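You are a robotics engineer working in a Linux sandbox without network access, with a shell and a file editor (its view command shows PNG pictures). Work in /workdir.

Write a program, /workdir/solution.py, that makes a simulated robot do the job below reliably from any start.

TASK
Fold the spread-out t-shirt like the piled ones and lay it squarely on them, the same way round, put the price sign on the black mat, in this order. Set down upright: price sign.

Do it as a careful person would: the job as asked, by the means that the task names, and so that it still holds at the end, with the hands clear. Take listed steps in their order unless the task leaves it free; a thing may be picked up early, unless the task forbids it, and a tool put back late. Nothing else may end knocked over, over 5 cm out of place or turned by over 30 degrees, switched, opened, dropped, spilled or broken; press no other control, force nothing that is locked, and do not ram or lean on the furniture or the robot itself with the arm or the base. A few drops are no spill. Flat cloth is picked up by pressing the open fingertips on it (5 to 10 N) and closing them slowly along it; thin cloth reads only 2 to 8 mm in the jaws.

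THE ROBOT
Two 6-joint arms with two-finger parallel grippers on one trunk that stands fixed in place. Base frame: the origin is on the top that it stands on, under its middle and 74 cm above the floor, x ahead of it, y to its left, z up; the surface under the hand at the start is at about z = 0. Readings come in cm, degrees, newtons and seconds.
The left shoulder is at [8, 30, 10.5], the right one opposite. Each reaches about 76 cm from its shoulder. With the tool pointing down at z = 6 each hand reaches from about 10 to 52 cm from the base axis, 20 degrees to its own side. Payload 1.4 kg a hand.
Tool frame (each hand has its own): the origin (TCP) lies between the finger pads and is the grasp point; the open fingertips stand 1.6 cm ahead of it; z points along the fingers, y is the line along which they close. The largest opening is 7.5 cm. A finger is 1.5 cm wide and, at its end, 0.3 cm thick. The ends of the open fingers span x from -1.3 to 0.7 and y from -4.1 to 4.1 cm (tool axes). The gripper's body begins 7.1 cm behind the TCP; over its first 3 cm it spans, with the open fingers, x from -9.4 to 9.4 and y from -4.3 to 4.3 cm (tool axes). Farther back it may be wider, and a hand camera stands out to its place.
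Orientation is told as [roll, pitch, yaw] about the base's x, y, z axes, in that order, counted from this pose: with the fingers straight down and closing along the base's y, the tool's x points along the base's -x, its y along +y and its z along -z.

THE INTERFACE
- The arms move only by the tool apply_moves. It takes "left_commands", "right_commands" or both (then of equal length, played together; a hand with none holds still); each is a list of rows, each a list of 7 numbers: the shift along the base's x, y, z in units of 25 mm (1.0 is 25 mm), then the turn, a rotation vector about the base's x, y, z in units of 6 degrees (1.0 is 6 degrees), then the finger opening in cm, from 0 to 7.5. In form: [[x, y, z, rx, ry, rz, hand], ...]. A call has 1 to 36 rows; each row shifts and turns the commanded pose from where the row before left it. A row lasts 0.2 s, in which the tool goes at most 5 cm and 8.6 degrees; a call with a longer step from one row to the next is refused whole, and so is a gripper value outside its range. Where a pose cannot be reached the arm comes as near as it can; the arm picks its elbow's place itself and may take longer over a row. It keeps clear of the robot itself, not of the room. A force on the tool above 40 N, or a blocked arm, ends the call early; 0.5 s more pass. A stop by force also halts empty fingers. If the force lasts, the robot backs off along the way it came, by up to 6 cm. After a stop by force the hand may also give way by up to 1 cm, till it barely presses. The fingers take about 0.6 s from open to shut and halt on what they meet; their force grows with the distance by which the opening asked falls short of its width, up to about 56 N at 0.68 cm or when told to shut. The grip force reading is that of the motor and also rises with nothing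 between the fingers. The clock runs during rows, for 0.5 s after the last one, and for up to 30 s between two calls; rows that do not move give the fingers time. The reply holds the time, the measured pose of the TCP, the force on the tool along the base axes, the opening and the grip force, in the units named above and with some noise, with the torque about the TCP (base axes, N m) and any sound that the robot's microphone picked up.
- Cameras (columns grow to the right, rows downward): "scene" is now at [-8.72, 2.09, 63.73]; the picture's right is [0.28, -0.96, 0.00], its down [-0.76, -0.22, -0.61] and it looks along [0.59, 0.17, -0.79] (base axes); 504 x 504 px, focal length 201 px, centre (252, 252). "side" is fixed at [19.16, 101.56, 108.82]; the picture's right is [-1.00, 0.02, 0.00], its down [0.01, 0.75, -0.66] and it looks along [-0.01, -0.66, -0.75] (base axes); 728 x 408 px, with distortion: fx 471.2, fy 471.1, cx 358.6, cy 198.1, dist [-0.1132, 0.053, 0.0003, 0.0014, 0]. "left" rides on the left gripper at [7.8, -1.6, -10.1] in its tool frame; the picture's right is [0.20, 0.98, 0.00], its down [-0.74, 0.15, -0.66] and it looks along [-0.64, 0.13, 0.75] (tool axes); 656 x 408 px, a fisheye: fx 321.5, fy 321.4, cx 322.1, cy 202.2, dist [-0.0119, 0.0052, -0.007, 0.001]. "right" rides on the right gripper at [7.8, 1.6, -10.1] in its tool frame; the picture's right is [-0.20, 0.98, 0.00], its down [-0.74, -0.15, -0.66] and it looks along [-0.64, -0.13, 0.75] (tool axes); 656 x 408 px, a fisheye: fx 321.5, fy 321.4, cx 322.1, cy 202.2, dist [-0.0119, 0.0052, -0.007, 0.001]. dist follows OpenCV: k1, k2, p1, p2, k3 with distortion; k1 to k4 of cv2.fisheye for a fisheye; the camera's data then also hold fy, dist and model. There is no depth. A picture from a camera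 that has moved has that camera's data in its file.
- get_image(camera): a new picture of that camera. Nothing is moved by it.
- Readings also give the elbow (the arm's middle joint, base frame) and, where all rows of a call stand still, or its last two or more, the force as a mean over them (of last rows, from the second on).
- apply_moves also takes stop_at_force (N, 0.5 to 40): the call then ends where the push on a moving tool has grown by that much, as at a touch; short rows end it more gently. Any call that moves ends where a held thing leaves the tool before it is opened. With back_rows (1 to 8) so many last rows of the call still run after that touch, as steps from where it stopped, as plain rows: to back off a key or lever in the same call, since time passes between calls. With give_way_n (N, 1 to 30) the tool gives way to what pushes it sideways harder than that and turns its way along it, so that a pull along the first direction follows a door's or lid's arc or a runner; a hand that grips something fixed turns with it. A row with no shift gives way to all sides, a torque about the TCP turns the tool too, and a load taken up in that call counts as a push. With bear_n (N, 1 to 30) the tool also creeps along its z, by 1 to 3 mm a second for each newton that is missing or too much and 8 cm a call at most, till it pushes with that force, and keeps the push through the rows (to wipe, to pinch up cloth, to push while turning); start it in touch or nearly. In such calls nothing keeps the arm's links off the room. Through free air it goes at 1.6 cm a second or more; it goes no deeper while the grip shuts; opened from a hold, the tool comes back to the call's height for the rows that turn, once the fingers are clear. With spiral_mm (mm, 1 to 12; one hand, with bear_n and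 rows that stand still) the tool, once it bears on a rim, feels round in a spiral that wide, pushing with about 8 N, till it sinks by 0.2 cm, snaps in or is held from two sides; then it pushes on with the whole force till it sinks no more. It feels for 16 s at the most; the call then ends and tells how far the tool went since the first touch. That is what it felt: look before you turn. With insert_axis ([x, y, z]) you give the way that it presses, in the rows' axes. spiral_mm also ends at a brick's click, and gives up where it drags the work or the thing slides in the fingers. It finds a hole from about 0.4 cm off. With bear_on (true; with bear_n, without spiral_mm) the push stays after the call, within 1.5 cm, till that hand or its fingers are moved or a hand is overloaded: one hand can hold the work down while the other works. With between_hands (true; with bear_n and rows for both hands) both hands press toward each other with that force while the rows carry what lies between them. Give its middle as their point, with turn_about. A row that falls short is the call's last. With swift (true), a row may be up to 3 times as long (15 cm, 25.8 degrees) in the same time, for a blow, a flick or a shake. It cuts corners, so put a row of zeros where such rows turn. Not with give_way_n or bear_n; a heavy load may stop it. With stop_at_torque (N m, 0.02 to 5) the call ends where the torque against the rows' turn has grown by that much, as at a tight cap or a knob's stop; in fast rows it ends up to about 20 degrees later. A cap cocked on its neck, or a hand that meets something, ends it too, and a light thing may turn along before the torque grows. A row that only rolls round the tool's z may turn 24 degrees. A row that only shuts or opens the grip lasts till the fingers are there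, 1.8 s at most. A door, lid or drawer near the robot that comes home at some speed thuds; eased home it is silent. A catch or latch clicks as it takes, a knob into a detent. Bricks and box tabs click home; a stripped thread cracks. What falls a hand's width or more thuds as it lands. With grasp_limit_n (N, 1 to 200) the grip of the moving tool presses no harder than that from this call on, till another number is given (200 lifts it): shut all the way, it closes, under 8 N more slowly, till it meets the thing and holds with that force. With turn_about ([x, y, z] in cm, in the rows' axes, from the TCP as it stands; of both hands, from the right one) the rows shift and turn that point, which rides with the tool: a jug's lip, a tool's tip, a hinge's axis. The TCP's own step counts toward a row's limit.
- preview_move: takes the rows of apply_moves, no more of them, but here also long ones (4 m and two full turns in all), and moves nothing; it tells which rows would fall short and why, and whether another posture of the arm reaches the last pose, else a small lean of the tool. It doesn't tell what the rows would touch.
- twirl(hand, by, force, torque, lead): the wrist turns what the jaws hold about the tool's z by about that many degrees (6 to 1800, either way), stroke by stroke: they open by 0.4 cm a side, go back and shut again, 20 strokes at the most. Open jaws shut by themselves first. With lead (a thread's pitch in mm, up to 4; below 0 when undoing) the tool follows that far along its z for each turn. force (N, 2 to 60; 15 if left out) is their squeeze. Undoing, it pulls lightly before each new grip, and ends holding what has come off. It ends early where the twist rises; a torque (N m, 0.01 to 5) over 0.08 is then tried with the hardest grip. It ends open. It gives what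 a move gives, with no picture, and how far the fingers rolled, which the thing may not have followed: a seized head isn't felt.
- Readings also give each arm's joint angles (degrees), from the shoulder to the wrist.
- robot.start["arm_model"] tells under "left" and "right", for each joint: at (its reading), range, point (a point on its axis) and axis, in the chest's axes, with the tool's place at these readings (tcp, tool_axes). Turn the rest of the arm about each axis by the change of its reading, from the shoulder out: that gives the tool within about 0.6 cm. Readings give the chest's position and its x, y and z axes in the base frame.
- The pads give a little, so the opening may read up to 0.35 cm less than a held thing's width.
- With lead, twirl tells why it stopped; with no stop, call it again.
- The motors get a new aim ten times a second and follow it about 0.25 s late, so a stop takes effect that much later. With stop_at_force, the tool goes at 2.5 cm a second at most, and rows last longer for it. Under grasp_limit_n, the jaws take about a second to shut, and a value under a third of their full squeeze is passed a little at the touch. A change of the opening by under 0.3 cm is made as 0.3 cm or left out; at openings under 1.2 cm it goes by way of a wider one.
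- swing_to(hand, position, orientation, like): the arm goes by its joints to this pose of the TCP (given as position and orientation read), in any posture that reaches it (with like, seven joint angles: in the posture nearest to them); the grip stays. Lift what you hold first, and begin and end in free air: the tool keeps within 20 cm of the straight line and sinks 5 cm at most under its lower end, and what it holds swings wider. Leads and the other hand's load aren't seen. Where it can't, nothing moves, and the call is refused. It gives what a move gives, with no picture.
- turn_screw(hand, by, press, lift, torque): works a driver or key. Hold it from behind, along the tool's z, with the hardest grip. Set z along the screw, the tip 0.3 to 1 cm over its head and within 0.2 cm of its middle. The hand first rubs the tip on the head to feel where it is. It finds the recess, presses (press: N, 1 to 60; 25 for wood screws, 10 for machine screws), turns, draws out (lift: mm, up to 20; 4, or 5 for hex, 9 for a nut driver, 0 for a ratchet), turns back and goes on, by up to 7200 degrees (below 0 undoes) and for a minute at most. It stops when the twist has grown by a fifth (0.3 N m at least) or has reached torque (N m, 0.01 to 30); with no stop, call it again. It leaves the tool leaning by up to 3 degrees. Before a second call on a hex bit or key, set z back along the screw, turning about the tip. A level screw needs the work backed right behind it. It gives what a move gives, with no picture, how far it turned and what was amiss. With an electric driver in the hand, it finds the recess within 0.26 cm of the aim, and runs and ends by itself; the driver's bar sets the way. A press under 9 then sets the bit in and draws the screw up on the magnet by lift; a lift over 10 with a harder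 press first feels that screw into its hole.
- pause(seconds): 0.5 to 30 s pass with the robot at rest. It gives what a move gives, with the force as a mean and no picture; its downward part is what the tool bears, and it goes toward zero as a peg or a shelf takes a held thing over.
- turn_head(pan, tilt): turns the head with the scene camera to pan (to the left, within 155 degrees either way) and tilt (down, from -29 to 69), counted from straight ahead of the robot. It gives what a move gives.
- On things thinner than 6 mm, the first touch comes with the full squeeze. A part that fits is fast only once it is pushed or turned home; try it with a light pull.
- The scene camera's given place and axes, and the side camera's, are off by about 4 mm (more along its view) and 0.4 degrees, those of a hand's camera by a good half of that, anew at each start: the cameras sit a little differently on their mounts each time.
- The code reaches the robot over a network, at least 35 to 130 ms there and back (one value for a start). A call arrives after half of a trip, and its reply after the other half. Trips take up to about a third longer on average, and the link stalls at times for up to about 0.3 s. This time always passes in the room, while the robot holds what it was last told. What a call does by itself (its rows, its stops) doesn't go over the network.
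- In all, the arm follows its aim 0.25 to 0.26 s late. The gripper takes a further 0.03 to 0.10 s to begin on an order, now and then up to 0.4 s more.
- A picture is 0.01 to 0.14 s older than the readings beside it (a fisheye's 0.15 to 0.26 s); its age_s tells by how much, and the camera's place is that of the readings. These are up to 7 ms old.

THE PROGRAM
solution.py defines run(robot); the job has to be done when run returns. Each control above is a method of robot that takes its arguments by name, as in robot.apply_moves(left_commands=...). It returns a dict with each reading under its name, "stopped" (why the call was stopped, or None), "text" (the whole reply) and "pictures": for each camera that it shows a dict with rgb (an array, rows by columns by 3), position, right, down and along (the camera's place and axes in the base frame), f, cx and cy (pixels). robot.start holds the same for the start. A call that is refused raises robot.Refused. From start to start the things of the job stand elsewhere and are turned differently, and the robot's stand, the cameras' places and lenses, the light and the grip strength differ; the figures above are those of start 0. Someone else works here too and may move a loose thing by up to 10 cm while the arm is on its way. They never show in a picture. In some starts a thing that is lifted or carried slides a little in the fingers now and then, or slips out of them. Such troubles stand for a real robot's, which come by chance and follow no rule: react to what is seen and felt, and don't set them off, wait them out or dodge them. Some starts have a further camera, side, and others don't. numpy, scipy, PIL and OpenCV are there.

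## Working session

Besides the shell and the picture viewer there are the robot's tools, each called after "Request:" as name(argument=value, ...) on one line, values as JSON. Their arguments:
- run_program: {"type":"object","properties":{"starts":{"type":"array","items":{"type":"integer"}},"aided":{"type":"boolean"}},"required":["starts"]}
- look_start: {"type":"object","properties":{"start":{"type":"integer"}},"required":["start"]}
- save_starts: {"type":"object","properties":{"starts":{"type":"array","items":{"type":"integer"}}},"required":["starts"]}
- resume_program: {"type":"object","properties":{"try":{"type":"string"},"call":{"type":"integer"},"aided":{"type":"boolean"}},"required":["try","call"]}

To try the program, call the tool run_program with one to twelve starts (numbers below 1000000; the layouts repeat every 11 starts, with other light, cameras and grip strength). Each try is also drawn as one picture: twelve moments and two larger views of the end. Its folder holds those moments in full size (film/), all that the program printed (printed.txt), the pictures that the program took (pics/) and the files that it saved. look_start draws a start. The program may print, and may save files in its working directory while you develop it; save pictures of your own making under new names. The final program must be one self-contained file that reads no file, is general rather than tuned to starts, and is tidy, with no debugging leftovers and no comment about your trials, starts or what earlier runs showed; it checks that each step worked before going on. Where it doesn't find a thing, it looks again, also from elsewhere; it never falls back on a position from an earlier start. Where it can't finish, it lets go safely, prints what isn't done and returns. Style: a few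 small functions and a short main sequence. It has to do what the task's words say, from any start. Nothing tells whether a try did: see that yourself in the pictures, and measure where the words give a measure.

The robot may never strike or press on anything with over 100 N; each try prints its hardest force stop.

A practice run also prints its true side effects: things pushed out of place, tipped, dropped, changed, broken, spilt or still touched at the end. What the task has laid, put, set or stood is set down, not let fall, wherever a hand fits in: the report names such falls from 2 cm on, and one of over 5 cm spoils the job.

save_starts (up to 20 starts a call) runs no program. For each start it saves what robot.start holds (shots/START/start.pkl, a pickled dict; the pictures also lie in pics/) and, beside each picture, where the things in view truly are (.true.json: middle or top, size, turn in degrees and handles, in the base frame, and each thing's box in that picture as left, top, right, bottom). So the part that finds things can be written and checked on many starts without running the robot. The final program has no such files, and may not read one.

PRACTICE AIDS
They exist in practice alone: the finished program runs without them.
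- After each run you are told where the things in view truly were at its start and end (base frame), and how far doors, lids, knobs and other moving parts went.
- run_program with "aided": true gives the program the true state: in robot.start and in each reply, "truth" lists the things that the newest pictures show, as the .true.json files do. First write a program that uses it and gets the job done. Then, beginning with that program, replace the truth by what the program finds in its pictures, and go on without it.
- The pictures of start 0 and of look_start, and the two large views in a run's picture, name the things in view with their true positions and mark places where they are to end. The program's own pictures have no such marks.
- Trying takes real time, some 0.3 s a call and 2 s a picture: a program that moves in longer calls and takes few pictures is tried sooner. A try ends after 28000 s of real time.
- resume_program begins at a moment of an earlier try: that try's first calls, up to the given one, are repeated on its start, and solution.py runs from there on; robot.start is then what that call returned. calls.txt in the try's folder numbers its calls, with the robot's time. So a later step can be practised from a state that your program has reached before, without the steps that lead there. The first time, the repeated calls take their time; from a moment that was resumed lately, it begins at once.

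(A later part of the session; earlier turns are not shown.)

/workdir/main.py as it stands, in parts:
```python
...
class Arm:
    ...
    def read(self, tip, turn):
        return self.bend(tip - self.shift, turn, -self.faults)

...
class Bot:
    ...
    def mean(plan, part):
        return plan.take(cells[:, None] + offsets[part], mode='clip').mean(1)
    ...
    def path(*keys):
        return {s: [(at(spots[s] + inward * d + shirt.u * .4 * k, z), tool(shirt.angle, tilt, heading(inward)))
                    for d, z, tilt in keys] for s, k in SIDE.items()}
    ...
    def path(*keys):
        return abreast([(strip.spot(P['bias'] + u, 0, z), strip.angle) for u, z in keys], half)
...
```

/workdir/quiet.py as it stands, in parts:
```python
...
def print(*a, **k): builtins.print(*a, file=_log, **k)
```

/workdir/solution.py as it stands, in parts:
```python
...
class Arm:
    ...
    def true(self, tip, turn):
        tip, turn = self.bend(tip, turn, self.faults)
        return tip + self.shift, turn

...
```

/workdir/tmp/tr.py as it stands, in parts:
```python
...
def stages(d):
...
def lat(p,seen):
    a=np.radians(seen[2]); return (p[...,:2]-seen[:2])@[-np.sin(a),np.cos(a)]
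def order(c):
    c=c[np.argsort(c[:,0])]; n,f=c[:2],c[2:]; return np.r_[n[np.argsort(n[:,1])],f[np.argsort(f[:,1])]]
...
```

```bash
cd /workdir && sed -n '/GRIP/,$p' runs/025_start4/log.txt | head -0; grep -n -B10 -A10 "^#22 " runs/025_start4/log.txt | grep -v "T fold\|T shirt" | cut -c1-200; echo ......; grep -B8 -A14 "^#109 " runs/029_start6/log.txt | grep -v "T fold\|T shirt"| cut -c1-200; echo ......; sed -n '/black mat/,$p' runs/035_start23/log.txt | grep -v "T fold\|T shirt"| cut -c1-130
```

```text
25-    T price  [7.7, -9.5, 3.0] -133.0 0
28-  sign <[ 7.8 -9.5] a=48.0 0.0x0.0> 0.81
29-  SEEN the upright sign <[ 7.8 -9.5] a=48.0 0.0x0.0>
30-#17 preview_move every row is in reach
31-#18 27s approach_sign<carry_sign<move_sign |r [ 7.8 -9.1 13.9] k0 t1 F[0 4 3] g7.49
32-#20 pic right
33-  sign <[ 5.  -4.8] a=48.0 0.0x0.0> 0.75
34-#21 30s carry_sign<move_sign |r [  7.2 -10.4   6.1] k2 t2 F[ 4  1 32] g7.45
35:#22 32s carry_sign<move_sign |r [  7.5 -10.7   2.8] k-0 t2 F[0 0 2] g0.00
36-#23 35s carry_sign<move_sign |r [  7.8 -10.5  13.3] k-0 t1 F[ 1  0 -2] g7.49
37-#24 39s rest<look<look |l [19.5 55.8 14.7] k0 t2 F[1 2 1] g7.49 |r [ 19.4 -55.3  14.9] k-0 t3 F[-2  4 -3] g7.49
38-#27 pic scene
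40-    T price  [6.3, -8.2, 1.6] -142.0 90
43-  sign None 0.55
44-#28 46s rest<look<look |l [35.2  0.5 15.2] k-0 t13 F[-8  7 -6] g7.49 |r [ 19.5 -55.5  14.9] k-0 t3 F[-3  6 -4] g7.49
45-#31 pic scene
......
#42 54s rest<move_sign<experiment |l [14.8 57.5 14.9] k1 t1 F[-3 -5 -3] g7.50 |r [ 19.5 -55.8  14.7] k-1 t1 F[ 2 -4  2] g7.50
  GRIP right [  1.6 -15.4   4. ] 0
#103 64s take_sign<move_sign<experiment |r [  1.6 -15.2  14.4] k1 t1 F[-1  0  3] g7.50
#104 65s take_sign<move_sign<experiment |r [  1.5 -16.1   7.9] k-1 t1 F[1 3 2] g7.50
#106 pic right
  sign <[  2.  -17.5] a=60.0 0.0x0.0> 0.86
#107 68s take_sign<move_sign<experiment |r [  2.1 -15.6   4.1] k1 t1 F[-1  0  2] g7.50
#108 70s take_sign<move_sign<experiment |r [  2.1 -15.6   4.1] k1 t1 F[-1 -1  3] g3.14
#109 75s carry_sign<move_sign<experiment |r [23.8 -0.1  6.6] k-1 t1 F[0 0 0] g0.00 STOP stopped in row 18 (right hand): the held thing left the tool; the commanded pose is now the measured one time_s:
#110 77s move_sign<experiment |r [24.   0.  13.4] k-1 t2 F[ 0 -2 -2] g7.48
#111 82s rest<look<look |l [35.1  0.6 15.3] k-0 t12 F[-7  6 -5] g7.50 |r [ 19.4 -55.7  15.1] k-0 t1 F[-2  5 -3] g7.48
#114 pic scene
    T price  [24.0, -5.5, 1.9] -90.0 90
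  sign None 0.60
#115 87s rest<look<look |l [35.1  0.5 15.3] k-0 t12 F[-6  6 -5] g7.50 |r [ 19.3 -55.7  15.2] k-0 t1 F[-2  4 -2] g7.48
#118 pic scene
    T price  [24.0, -5.5, 1.9] -90.0 90
  sign <[ 5.8 28. ] a=0.0 0.0x0.0> 0.60
  SEEN the upright sign <[ 5.8 28. ] a=0.0 0.0x0.0>
#119 95s rest<move_sign<experiment |l [14.9 57.6 14.7] k1 t1 F[0 1 0] g7.50 |r [ 19.4 -55.8  15.2] k-0 t1 F[-2  3 -3] g7.48
Stopped: the sign stands where no hand fits
......
  SEEN the black mat <[21.6 47.5] a=90.0 0.0x0.0>
#174 318s rest<look<look |l [35.4  0.5 14.5] k-0 t13 F[-5  4 -3] g7.50 |r [ 19.5 -56.5  14.7] k-0 t0 F[ 2 -2  0] g7.50
#177 pic scene
    T price  [5.8, -14.6, 3.0] 131.0 0
  sign <[  6.2 -14.8] a=132.0 0.0x0.0> 1.36
  SEEN the upright sign <[  6.2 -14.8] a=132.0 0.0x0.0>
#178 326s rest<move_sign |l [15.  57.5 14.3] k0 t3 F[-1 -2 -2] g7.50 |r [ 19.5 -56.5  14.7] k-0 t0 F[ 0 -3  0] g7.50
  GRIP left [  6.2 -14.8   2. ] 0 35
#182 331s take_sign<move_sign |l [  5.8 -14.2  13.4] k-0 t33 F[ 0  6 -3] g7.50
#183 333s take_sign<move_sign |l [  6.  -14.3   8.1] k-0 t34 F[ 0 -2  2] g7.50
#185 pic left
  sign <[  8.5 -16.2] a=129.0 0.0x0.0> 1.20
#186 336s move_sign |l [  6.1 -15.   12.9] k-1 t35 F[ 0  2 -2] g7.50
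#187 339s rest<look<look |l [36.3 -0.  13.9] k-0 t13 F[ 6 -6  4] g7.50 |r [ 19.5 -56.5  14.7] k-0 t0 F[ 1 -2  0] g7.50
#190 pic scene
    T price  [5.8, -14.6, 3.0] 131.0 0
  sign <[  6.2 -14.8] a=132.0 0.0x0.0> 1.33
  SEEN the upright sign <[  6.2 -14.8] a=132.0 0.0x0.0>
#191 346s rest<move_sign |l [14.9 57.6 14.2] k0 t3 F[ 0  0 -1] g7.50 |r [ 19.5 -56.5  14.7] k-0 t0 F[ 1 -3  0] g7.50
  GRIP left [  6.2 -14.8   2. ] 0 35
#195 352s take_sign<move_sign |l [  6.1 -14.   13.2] k-0 t33 F[ 0  7 -4] g7.50
#196 354s take_sign<move_sign |l [  6.2 -14.5   8.4] k-1 t35 F[0 0 2] g7.50
#198 pic left
  sign <[  8.2 -16.2] a=132.0 0.0x0.0> 1.16
#199 359s take_sign<move_sign |l [  6.1 -14.9   2. ] k-1 t35 F[0 0 3] g7.50
#200 360s take_sign<move_sign |l [  6.2 -14.9   1.9] k-1 t35 F[0 4 2] g3.15
#201 362s carry_sign<move_sign |l [  9.1 -12.7   3.5] k1 t34 F[-2 -6  0] g3.15 STOP None time_s: 361.8 left_position: [7.94, -12.1
#202 363s carry_sign<move_sign |l [  9.1 -12.7   3.3] k1 t34 F[-2 -7 -1] g3.15 STOP None time_s: 362.6 left_position: [7.92, -12.1
#203 363s touch<carry_sign<move_sign |l [  9.1 -12.8   3.3] k1 t34 F[-1 -7  0] g3.15 STOP None time_s: 363.4 left_position: [7.91,
#204 367s move_sign |l [  9.2 -13.6  14.1] k-0 t35 F[ 0 -1 -3] g7.50
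#205 370s rest<look<look |l [35.7 -0.  15.9] k-2 t14 F[ 2 -2  2] g7.50 |r [ 19.5 -56.5  14.8] k-0 t0 F[ 1 -1  0] g7.50
#208 pic scene
    T price  [8.4, -12.5, 3.0] 136.0 0
  sign <[  9.  -12.8] a=135.0 0.0x0.0> 1.50
  SEEN the upright sign <[  9.  -12.8] a=135.0 0.0x0.0>
#209 377s rest<move_sign |l [15.  57.2 15.6] k-1 t4 F[1 2 0] g7.50 |r [ 19.5 -56.5  14.8] k-0 t0 F[ 1 -2  0] g7.50
  GRIP left [  9.  -12.8   2. ] 0 0
#211 382s take_sign<move_sign |l [  9.1 -12.8  15.2] k-9 t13 F[-1  8 -4] g7.50
#212 383s take_sign<move_sign |l [  8.9 -13.    9.8] k-4 t6 F[ 0 -1  2] g7.50
#214 pic left
  sign <[  9.8 -12.8] a=135.0 0.0x0.0> 1.26
#215 388s take_sign<move_sign |l [  9.1 -12.6   2.4] k-2 t3 F[0 0 2] g7.50
#216 390s take_sign<move_sign |l [  9.1 -12.7   2.3] k-2 t3 F[-1  3  2] g3.15
#217 395s carry_sign<move_sign |l [24.9 13.9  5.9] k-1 t1 F[ 4 -3  1] g3.15
#218 400s carry_sign<move_sign |l [21.3 47.1  6.1] k-1 t2 F[ 0 -2 -2] g3.15
#219 401s carry_sign<move_sign |l [21.5 47.4  4.7] k-1 t2 F[1 0 2] g3.15
#220 403s touch<carry_sign<move_sign |l [21.6 47.5  3.4] k-1 t2 F[0 0 1] g3.15
#221 404s touch<carry_sign<move_sign |l [21.6 47.5  2.3] k-1 t2 F[0 0 3] g3.15
#222 406s touch<carry_sign<move_sign |l [21.6 47.6  2.1] k-1 t2 F[1 0 6] g3.15
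#223 408s touch<carry_sign<move_sign |l [21.6 47.6  2.1] k-1 t2 F[0 2 4] g3.15
#224 411s move_sign |l [21.8 47.6 13.9] k-2 t4 F[ 0 -2 -2] g7.50
#225 415s rest<look<look |l [35.2  0.3 15.8] k-2 t14 F[-8  6 -6] g7.50 |r [ 19.5 -56.4  14.8] k-0 t0 F[ 1 -2  0] g7.50
#228 pic scene
    T price  [20.5, 47.2, 3.2] -90.0 0
  sign <[21. 48.] a=90.0 0.0x0.0> 1.22
  SEEN the upright sign <[21. 48.] a=90.0 0.0x0.0>
#229 422s rest |l [15.1 57.2 15.5] k-1 t4 F[-1 -2 -3] g7.50 |r [ 19.5 -56.4  14.8] k-0 t0 F[ 0 -2  0] g7.50
```

```bash
cd /workdir && python3 tmp/tr.py 037 038; cat > tmp/rg.py <<'E'
import sys; sys.path.insert(0,'tmp')
from tr import *
X=[]
for r in sys.argv[1:]:
    for d in sorted(glob.glob(f'runs/{r}_start*')):
        txt=open(d+'/log.txt').read(); S=stages(d)
        if 'return_pile' not in S: continue
        R=S['return_pile']; F=sorted(R['F'],key=lambda f:-f[2])
        if len(F)<2: continue
        top,low=F
        a=np.radians(top[3]-90); U=np.array([np.cos(a),np.sin(a)]); V=np.array([-U[1],U[0]])
        c=(order(R['c'])[:,:2]-top[:2])@V
        st=S['bring']['seen']; pl=S['fetch_pile']['seen']
        pk=lat(order(S['tuck_hem']['c']),st); sk=lat(order(S['stack']['c']),pl); sp=lat(order(S['bring']['c']),st)
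        L=[l for l in txt.split('\n') if re.match(r'#\d+ \d+s stack<stack',l)]
        H=np.array([[[float(x) for x in p.split()] for p in re.findall(r'\|. \[([^\]]*)\]',l)] for l in L])
        h0=np.array([[float(x) for x in p.split()] for p in re.findall(r'\|. \[([^\]]*)\]',[l for l in txt.split('\n') if re.match(r'#\d+ \d+s pinch<pinch_across<stack',l)][-1])])
        u0=np.array([np.cos(np.radians(st[2])),np.sin(np.radians(st[2]))]); u1=np.array([np.cos(np.radians(pl[2])),np.sin(np.radians(pl[2]))])
        X.append([c[:2].mean(),c[2:].mean(),sk[:2].mean(),sk[2:].mean(),pk[:2].mean(),pk[2:].mean(),pl[2]-st[2],lat(pl,st),lat(H[1],pl).mean()-lat(h0,st).mean(),(H[1,0,:2]-H[1,1,:2])@u1-(h0[0,:2]-h0[1,:2])@u0,(H[0,0,:2]-H[0,1,:2])@u1-(h0[0,:2]-h0[1,:2])@u0,H[0,0,2]-H[0,1,2],top[3]-low[3],c[1]-c[0],pk[1]-pk[0],sp[1]-sp[0],S['tuck_hem']['seen'][2]-st[2]])
X=np.array(X); N='fin_near fin_far st_near st_far pk_near pk_far pile_a pile_v dhand skew1 skew0 dz toprot wfin wpk wstrip seen_a'.split()
np.set_printoptions(precision=2)
C=np.corrcoef(X.T)
for i,n in enumerate(N): print(n.ljust(9),'%.2f %.2f'%(X[:,i].mean(),X[:,i].std()),'corr near %.2f far %.2f stnear %.2f w %.2f pknear %.2f'%(C[0,i],C[1,i],C[2,i],C[13,i],C[4,i]))
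E
python3 tmp/rg.py 037 038
```

```text
037_33  strip [-6.9  8.4 -8.2 10.2] -0.0 pack [-7.8  9.8 -7.8  8.8] 1.1 pile a-0.1 v0.3 stack [-11.5   9.1  -7.9   9.1] -0.1
037_35  strip [-6.4  8.9 -8.1  9.2] -0.8 pack [-7.9  9.5 -8.   8.6] -0.2 pile a-0.7 v0.4 stack [-10.    9.1  -7.8   8.3] -0.7
037_38  strip [-8.3  9.1 -9.1  9.2] -0.2 pack [-7.  11.1 -8.8  9.1] 1.6 pile a0.0 v0.3 stack [-11.1  11.7  -8.3   8.6] 0.8
037_40  strip [-8.3  8.8 -8.3  9.9] 0.2 pack [-7.5 10.3 -8.3  7.6] 1.2 pile a0.0 v0.6 stack [-8.5 10.1 -7.8  9. ] 0.7
037_41  strip [-5.2  8.2 -8.1 10.5] 0.1 pack [-6.9 10.1 -7.9  9.9] 1.5 pile a0.1 v0.2 stack [-9.7 10.6 -7.  10.5] 0.8
037_42  strip [-8.   9.3 -9.4  9. ] -0.0 pack [-8.1 10.2 -9.   7.4] 0.4 pile a0.5 v0.1 stack [-11.4   8.7  -8.5   7.8] -1.6
037_43  strip [-7.6  9.1 -8.7 10.6] 1.2 pack [-7.3 10.3 -7.9  8.5] 2.4 pile a0.8 v0.1 stack [-8.3 10.6 -7.5  9.6] 2.7
037_44  strip [-7.6  9.  -8.4  9.7] -0.3 pack [-6.1 10.5 -7.6  8.5] 1.7 pile a0.2 v0.2 stack [-8.6  8.9 -7.7  8. ] -0.9
037_46  strip [-7.9  9.7 -8.2 11. ] 1.0 pack [-6.6 11.9 -7.8  8.4] 3.1 pile a-1.2 v-0.1 stack [-10.9  10.4  -7.4   8.7] 1.6
037_47  strip [-9.4  8.  -8.6  9.1] 0.7 pack [-8.2 11.1 -8.1  8.7] 2.4 pile a5.3 v0.5 stack [-10.2   9.5  -7.7   9.2] 0.5
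037_48  strip [-8.8  9.5 -9.  10.3] 0.1 pack [-6.4 12.1 -8.3  8.5] 2.8 pile a-0.4 v-0.0 stack [-10.   10.3  -9.4   8. ] 0.7
038_14  strip [-8.4  8.7 -8.5  9.4] -0.2 pack [-8.2  9.3 -8.1  7.6] 0.3 pile a0.6 v0.3 stack [-10.    9.3  -8.1   8.1] -0.4
038_19  strip [-8.5  9.3 -8.5  9.6] 0.4 pack [-8.2 10.4 -8.   8. ] 1.5 pile a-0.5 v-0.1 stack [-10.3   9.3  -8.6   8.1] 0.2
038_2   strip [-7.6  9.3 -7.  10.5] -0.1 pack [-8.  10.2 -7.5  9.6] 0.5 pile a0.7 v0.2 stack [-7.6 12.2 -6.4  9.3] 2.0
038_25  strip [-7.9  9.  -8.9  9.1] 0.6 pack [-8.4  9.1 -7.9  7.9] 0.4 pile a0.4 v0.1 stack [-10.7   7.5  -7.4   8.2] -1.2
038_3   strip [-7.3  9.1 -8.1 10.5] 0.1 pack [-7.8  9.3 -8.2  8.6] 0.5 pile a0.7 v0.3 stack [-8.9 10.5 -7.9  8.7] 1.2
038_36  strip [-9.1  8.2 -8.8  8.4] -0.9 pack [-8.2  9.2 -8.5  8.3] 0.4 pile a1.6 v0.3 stack [-11.9   7.4  -7.9   8.2] -1.6
038_41  strip [-7.6  9.4 -7.3  9.5] 0.6 pack [-8.   9.4 -7.6  9.3] 0.2 pile a0.0 v0.3 stack [-7.6  9.4 -6.7  9.7] 0.1
038_42  strip [-7.   8.7 -9.2  9.3] 0.3 pack [-7.9  8.8 -8.6  8.2] -0.2 pile a0.1 v-0.1 stack [-10.4   7.9  -8.9   8.2] -1.6
038_47  strip [-7.9  8.1 -8.5  9.8] 0.6 pack [-8.7  8.8 -7.9  8.8] 1.1 pile a0.4 v0.2 stack [-9.3  9.1 -7.9  8. ] 1.3
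038_5   strip [-9.7  8.9 -9.6  8.8] -0.7 pack [-9.8  9.5 -9.5  8.4] -0.3 pile a0.7 v0.2 stack [-12.2   7.6  -9.    8.4] -2.6
038_58  strip [-8.1  8.7 -8.7  8.4] 0.5 pack [-7.5 10.2 -8.7  7.7] 1.5 pile a0.9 v0.3 stack [-10.2   9.3  -9.3   7.7] 0.6
038_6   strip [-9.1  8.4 -8.5  9. ] -1.2 pack [-9.1  9.1 -9.   7.8] -0.4 pile a1.0 v0.6 stack [-9.8  8.5 -8.9  8.2] -1.0
fin_near  0.68 0.75 corr near 1.00 far -0.10 stnear 0.81 w 0.10 pknear 0.32
fin_far   0.93 0.42 corr near -0.10 far 1.00 stnear -0.01 w 0.19 pknear -0.08
st_near   -0.27 1.07 corr near 0.81 far -0.01 stnear 1.00 w -0.03 pknear 0.42
st_far    0.30 0.67 corr near 0.10 far 0.42 stnear 0.56 w -0.05 pknear 0.12
pk_near   1.10 0.78 corr near 0.32 far -0.08 stnear 0.42 w 0.44 pknear 1.00
pk_far    0.13 0.49 corr near 0.14 far 0.05 stnear 0.59 w 0.00 pknear 0.27
pile_a    0.48 1.19 corr near -0.09 far 0.09 stnear -0.10 w -0.09 pknear -0.18
pile_v    0.23 0.18 corr near 0.13 far 0.35 stnear 0.10 w -0.15 pknear -0.29
dhand     0.05 0.16 corr near 0.10 far 0.45 stnear 0.33 w -0.23 pknear -0.11
skew1     -0.80 0.29 corr near 0.17 far 0.30 stnear 0.32 w 0.04 pknear -0.43
skew0     -0.03 0.25 corr near -0.14 far -0.14 stnear -0.14 w -0.22 pknear -0.19
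dz        0.22 0.36 corr near -0.11 far -0.20 stnear -0.05 w -0.00 pknear 0.03
toprot    -0.83 2.01 corr near 0.28 far -0.09 stnear 0.17 w 0.04 pknear -0.02
wfin      19.27 1.24 corr near 0.10 far 0.19 stnear -0.03 w 1.00 pknear 0.44
wpk       17.81 0.70 corr near 0.02 far -0.13 stnear -0.15 w 0.41 pknear 0.07
wstrip    16.81 1.08 corr near 0.05 far -0.33 stnear -0.16 w 0.06 pknear 0.08
seen_a    -2.49 3.40 corr near -0.15 far 0.15 stnear -0.07 w -0.11 pknear -0.57
```

```bash
cd /workdir && ls *.py tmp/*.py | tr '\n' ' '; echo; ls runs | cut -d_ -f1 | uniq -c | tail -16 | tr '\n' ' '; echo; for r in 026 027 028 029 030 031 032; do d=$(ls -d runs/${r}_* | head -1); echo "== $d"; sed -n '/^def experiment/,/^VARIANTS/p' $d/solution.py | head -30 | cut -c1-170; done; python3 - <<'E'
import json,glob
for i in range(11):
    T={}
    for f in glob.glob(f'/workdir/shots/{i}/pics/*.true.json'):
        for t in json.load(open(f))['things']: T[t['name']]=t
    s=T.get('price sign',{}); print(i,s.get('centre'),s.get('yaw'),T['red t-shirt'].get('centre'))
E
```

```text
chk.py crops.py dev.py fake.py kin.py lib.py main.py quiet.py seq.py sheet.py solution.py steps.py strip.py tmp/ap.py tmp/c1.py tmp/c2.py tmp/c3.py tmp/c4.py tmp/c5.py tmp/c6.py tmp/cl.py tmp/cor.py tmp/cu.py tmp/dr.py tmp/ds.py tmp/fin.py tmp/hm.py tmp/hs.py tmp/hs2.py tmp/hs3.py tmp/jq.py tmp/k1.py tmp/k2.py tmp/k3.py tmp/m1.py tmp/m2.py tmp/main_025.py tmp/main_033.py tmp/main_034.py tmp/main_035.py tmp/main_038.py tmp/matchk.py tmp/pk.py tmp/pk2.py tmp/pl.py tmp/pnp.py tmp/rg.py tmp/sg.py tmp/sg10.py tmp/sg11.py tmp/sg2.py tmp/sg3.py tmp/sg4.py tmp/sg5.py tmp/sg6.py tmp/sg7.py tmp/sg8.py tmp/sg9.py tmp/sh.py tmp/sl.py tmp/sm.py tmp/sm2.py tmp/sm3.py tmp/sm4.py tmp/st.py tmp/st2.py tmp/top.py tmp/tr.py tmp/tv.py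 tmp/tv2.py tmp/tv3.py tmp/v1.py tmp/v2.py tmp/v3.py tmp/v4.py tmp/v5.py tools.py tops.py vis.py x1.py x2.py x3.py x4.py x5.py 
     12 023       6 024      12 025       8 026      12 027       1 028      12 029       1 030       1 031      12 032      12 033      12 034      12 035       1 036      12 037      12 038 
== runs/026_start0
def experiment(robot):
    import pickle
    bot = Bot(robot)
    bot.rest()
    out = {'scene': bot.snap('scene'), 'model': robot.start['arm_model'], 'chest': robot.start['chest position'], 'shots': []}
    poses = {'left': [((30,20,22),-30,0), ((42,18,20),-90,0), ((22,30,20),-20,0), ((40,38,14),-100,0), ((18,8,15),-10,0), ((28,16,9),-90,32), ((36,22,9),62,0), ((44,30,10
             'right': [((25,-10,22),50,0), ((40,-10,20),100,0), ((10,-10,14),47,0), ((20,3,15),0,0), ((30,2,9),90,18), ((25,-25,20),60,0), ((30,-8,9),62,0), ((35,-20,12),
    for s in SIDE:
        for p, yaw, tilt in poses[s]:
            p = np.array(p, float)
            bot.go({s: bot.route(s, (p, tool(yaw, tilt)), 16) + [(p, tool(yaw, tilt))]})
            cam = bot.snap(s)
            out['shots'].append((s, {k: v for k, v in bot.now.items() if k.startswith(s)}, dict(cam)))
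        bot.rest()
    out['scene'] = dict(out['scene'])
    pickle.dump(out, open('calib.pkl', 'wb'))
VARIANTS = None
== runs/027_start0
def experiment(robot):
    import pickle
    bot = Bot(robot)
    calibrate(bot)
    shots, dist = P.pop('shots')
    pickle.dump(dict(shots={s: [(rd[0], rd[1].as_quat(), dict(c)) for rd, c, R in v] for s, v in shots.items()}, dist=dist,
                     first={s: (p[0], p[1].as_quat()) for s, p in bot.first.items()}, model=robot.start['arm_model'], chest=robot.start['chest position']), open('calib.pk
    sign = look(bot, 'the upright sign', find_sign)
    s = 'right'
    yaw = bot.arms[s].facing(sign)
    print('  FEAS yaw', yaw)
    for z, v in product((2.5, 3.5), (0, .9, -.9)):
        line = ''
        for u in (-2.5, -1.3, 0, 1.3, 2.5):
            tip, turn = Box(sign.centre, yaw).spot(u, v, z), tool(yaw, 0)
            line += 'X' if bot.reaches(s, bot.route(s, (tip, turn), 14) + [(tip - UP, turn)]) else '.'
        print('  FEAS', z, v, line)
    try:
        move_sign(bot, 'right', Box((27, -33), 0), 4)
        look(bot, 'the black mat', find_mat, across='left')
    except Trouble as t:
        print('Stopped:', t)
VARIANTS = None
== runs/028_start0
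def experiment(robot):
    bot = Bot(robot)
    bot.rest()
    s = 'right'
    arm = bot.arms[s]
    def text(tip, turn, gap=7.5):
        path = bot.route(s, (tip, turn), 14) + [(tip, turn)]
        poses = [bot.aim[s]] + [(t, arm.lean(t, r)) for t, r in path]
        rows = np.array([arm.row(a, b, gap) for a, b in zip(poses, poses[1:])]).tolist()
        return robot.preview_move(**{s + '_commands': rows})['text']
    print(text(np.array([7.8, -9.5, 2.5]), tool(48)))
    print(text(np.array([1, -17, 2.5]), tool(63)))
    print(text(np.array([-1, -20, 2.5]), tool(63)))
    print(text(np.array([2, -12.5, 2.5]), tool(51)))
    for az in (-50, -80):
      for z in (1.5, 2.5, 3.5, 5):
        for name, turn in (('tangent', tool(az + 90)), ('t+20', tool(az + 90, 20)), ('t-20', tool(az + 90, -20)), ('t+40', tool(az + 90, 40)), ('side20', tool(az + 90, 20
            out = []
            for gap in (7.5, 5) if z == 2.5 else (7.5,):
                lo, hi = 6., 16.
                for _ in range(5):
                    mid = (lo + hi) / 2
                    if 'fall short' in text(at(way(az) * mid, z), turn, gap): lo = mid
                    else: hi = mid
                out.append(round(hi, 1))
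            print(az, z, name, out)
VARIANTS = None
== runs/029_start0
def experiment(robot):
    bot = Bot(robot)
    calibrate(bot)
    try:
        move_sign(bot, {'left': Box((10, 56), 80), 'right': Box((27, -33), 0)}, lambda place: apart(place, (31.5, 8)) > 33)
        mat = look(bot, 'the black mat', find_mat, across='left')
        move_sign(bot, {'left': mat, 'right': Box((26, 2), 115)}, lambda place: apart(place, mat.centre) < 2.2)
    except Trouble as t:
        print('Stopped:', t)
VARIANTS = None
== runs/030_start0
def experiment(robot):
    import re
    bot = Bot(robot)
    bot.rest()
    s = 'left'
    arm = bot.arms[s]
    def text(tip, turn, gap=7.5):
        path = [bot.aim[s]] + bot.route(s, (tip, turn), 14) + [(tip, turn)]
        t = robot.preview_move(left_commands=np.array(rows_through([(p, arm.lean(p, r)) for p, r in path], 7.5)).tolist())['text']
        if 'fall short' not in t: return 'ok'
        return re.sub(r'left hand would fall short: |the arm would | degrees|; no clear.*|; anoth.*', '', t)[:70]
    for az, r in ((-62, 29), (-62, 44), (-90, 44), (-20, 44), (-120, 40)):
        bot.go({'right': bot.route('right', (bot.arms['right'].foot + r * way(az), tool(az)), 15)})
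        print('RIGHT', az, r)
        for c, a in (((1.7, -17.4), 61), ((2.7, -16.4), 53), ((4, -15.4), -16), ((-3.5, -24), 61)):
            sign = Box(c, a); yaw = arm.facing(sign)
            for tilt in 0, 20, 35, 50:
                tip, turn = at(c, 2), tool(yaw, tilt)
                print('  ', c, tilt, 'lean %.0f' % np.degrees((arm.lean(tip, turn) * turn.inv()).magnitude()), text(tip, turn))
VARIANTS = None
== runs/031_start0
def experiment(robot):
    bot = Bot(robot)
    bot.rest()
    s = 'left'
    arm = bot.arms[s]
    def ok(tip, turn, gap):
        path = [bot.aim[s]] + bot.route(s, (tip, turn), 14) + [(tip, turn)]
        return 'body' not in robot.preview_move(left_commands=np.array(rows_through([(p, arm.lean(p, r)) for p, r in path], gap)).tolist())['text']
    def edge(f, good, bad, turn, gap):
        for _ in range(5):
            mid = (good + bad) / 2
            if ok(f(mid), turn, gap): good = mid
            else: bad = mid
        return round(good, 1)
    for gap in 7.5, 5:
        bot.go({s: [(*bot.aim[s], gap)] * 4})
        for z in 2, 3, 4, 5:
            print('gap', gap, 'z', z,
                  'plate y: close y', edge(lambda y: np.array([6, y, z]), -11, -19, tool(-179), gap),
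                  'close x', edge(lambda y: np.array([6, y, z]), -11, -21, tool(-90, 20), gap),
                  'diag', edge(lambda y: np.array([3, y, z]), -13, -21, tool(-127, 20), gap),
                  '| mast y: close y', edge(lambda y: np.array([0, y, z]), -14, -6, tool(-179), gap),
                  'close x', edge(lambda y: np.array([1, y, z]), -14, -6, tool(-90), gap))
VARIANTS = None
== runs/032_start17
def experiment(robot):
    bot = Bot(robot)
    calibrate(bot)
    try:
        sign = move_sign(bot, None, Box((10, 56), 80), lambda place: apart(place, (31.5, 8)) > 33)
        mat = look(bot, 'the black mat', find_mat, across='left')
        move_sign(bot, sign, mat, lambda place: apart(place, mat.centre) < 2.2)
    except Trouble as t:
        print('Stopped:', t)
VARIANTS = None
0 [16.4, -16.8, 3.0] 103.0 [34.5, 12.1, 0.2]
1 [5.8, -14.6, 3.0] 131.0 [29.6, 3.5, 0.2]
2 [10.7, -14.0, 3.0] -60.0 [31.8, 7.8, 0.2]
3 [2.1, -13.1, 3.0] -128.0 [35.4, 11.7, 0.2]
4 [7.7, -9.5, 3.0] -133.0 [33.3, 11.3, 0.2]
5 [1.6, -12.9, 3.0] -110.0 [31.8, 12.5, 0.2]
6 [1.7, -17.4, 3.0] -119.0 [34.2, 5.0, 0.2]
7 [2.7, -16.4, 3.0] 53.0 [30.3, 8.9, 0.2]
8 [10.0, -11.1, 3.0] 103.0 [31.0, 8.1, 0.2]
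9 [4.0, -15.4, 3.0] -16.0 [35.3, 10.4, 0.2]
10 [0.3, -15.2, 3.0] 38.0 [34.0, 10.3, 0.2]
```

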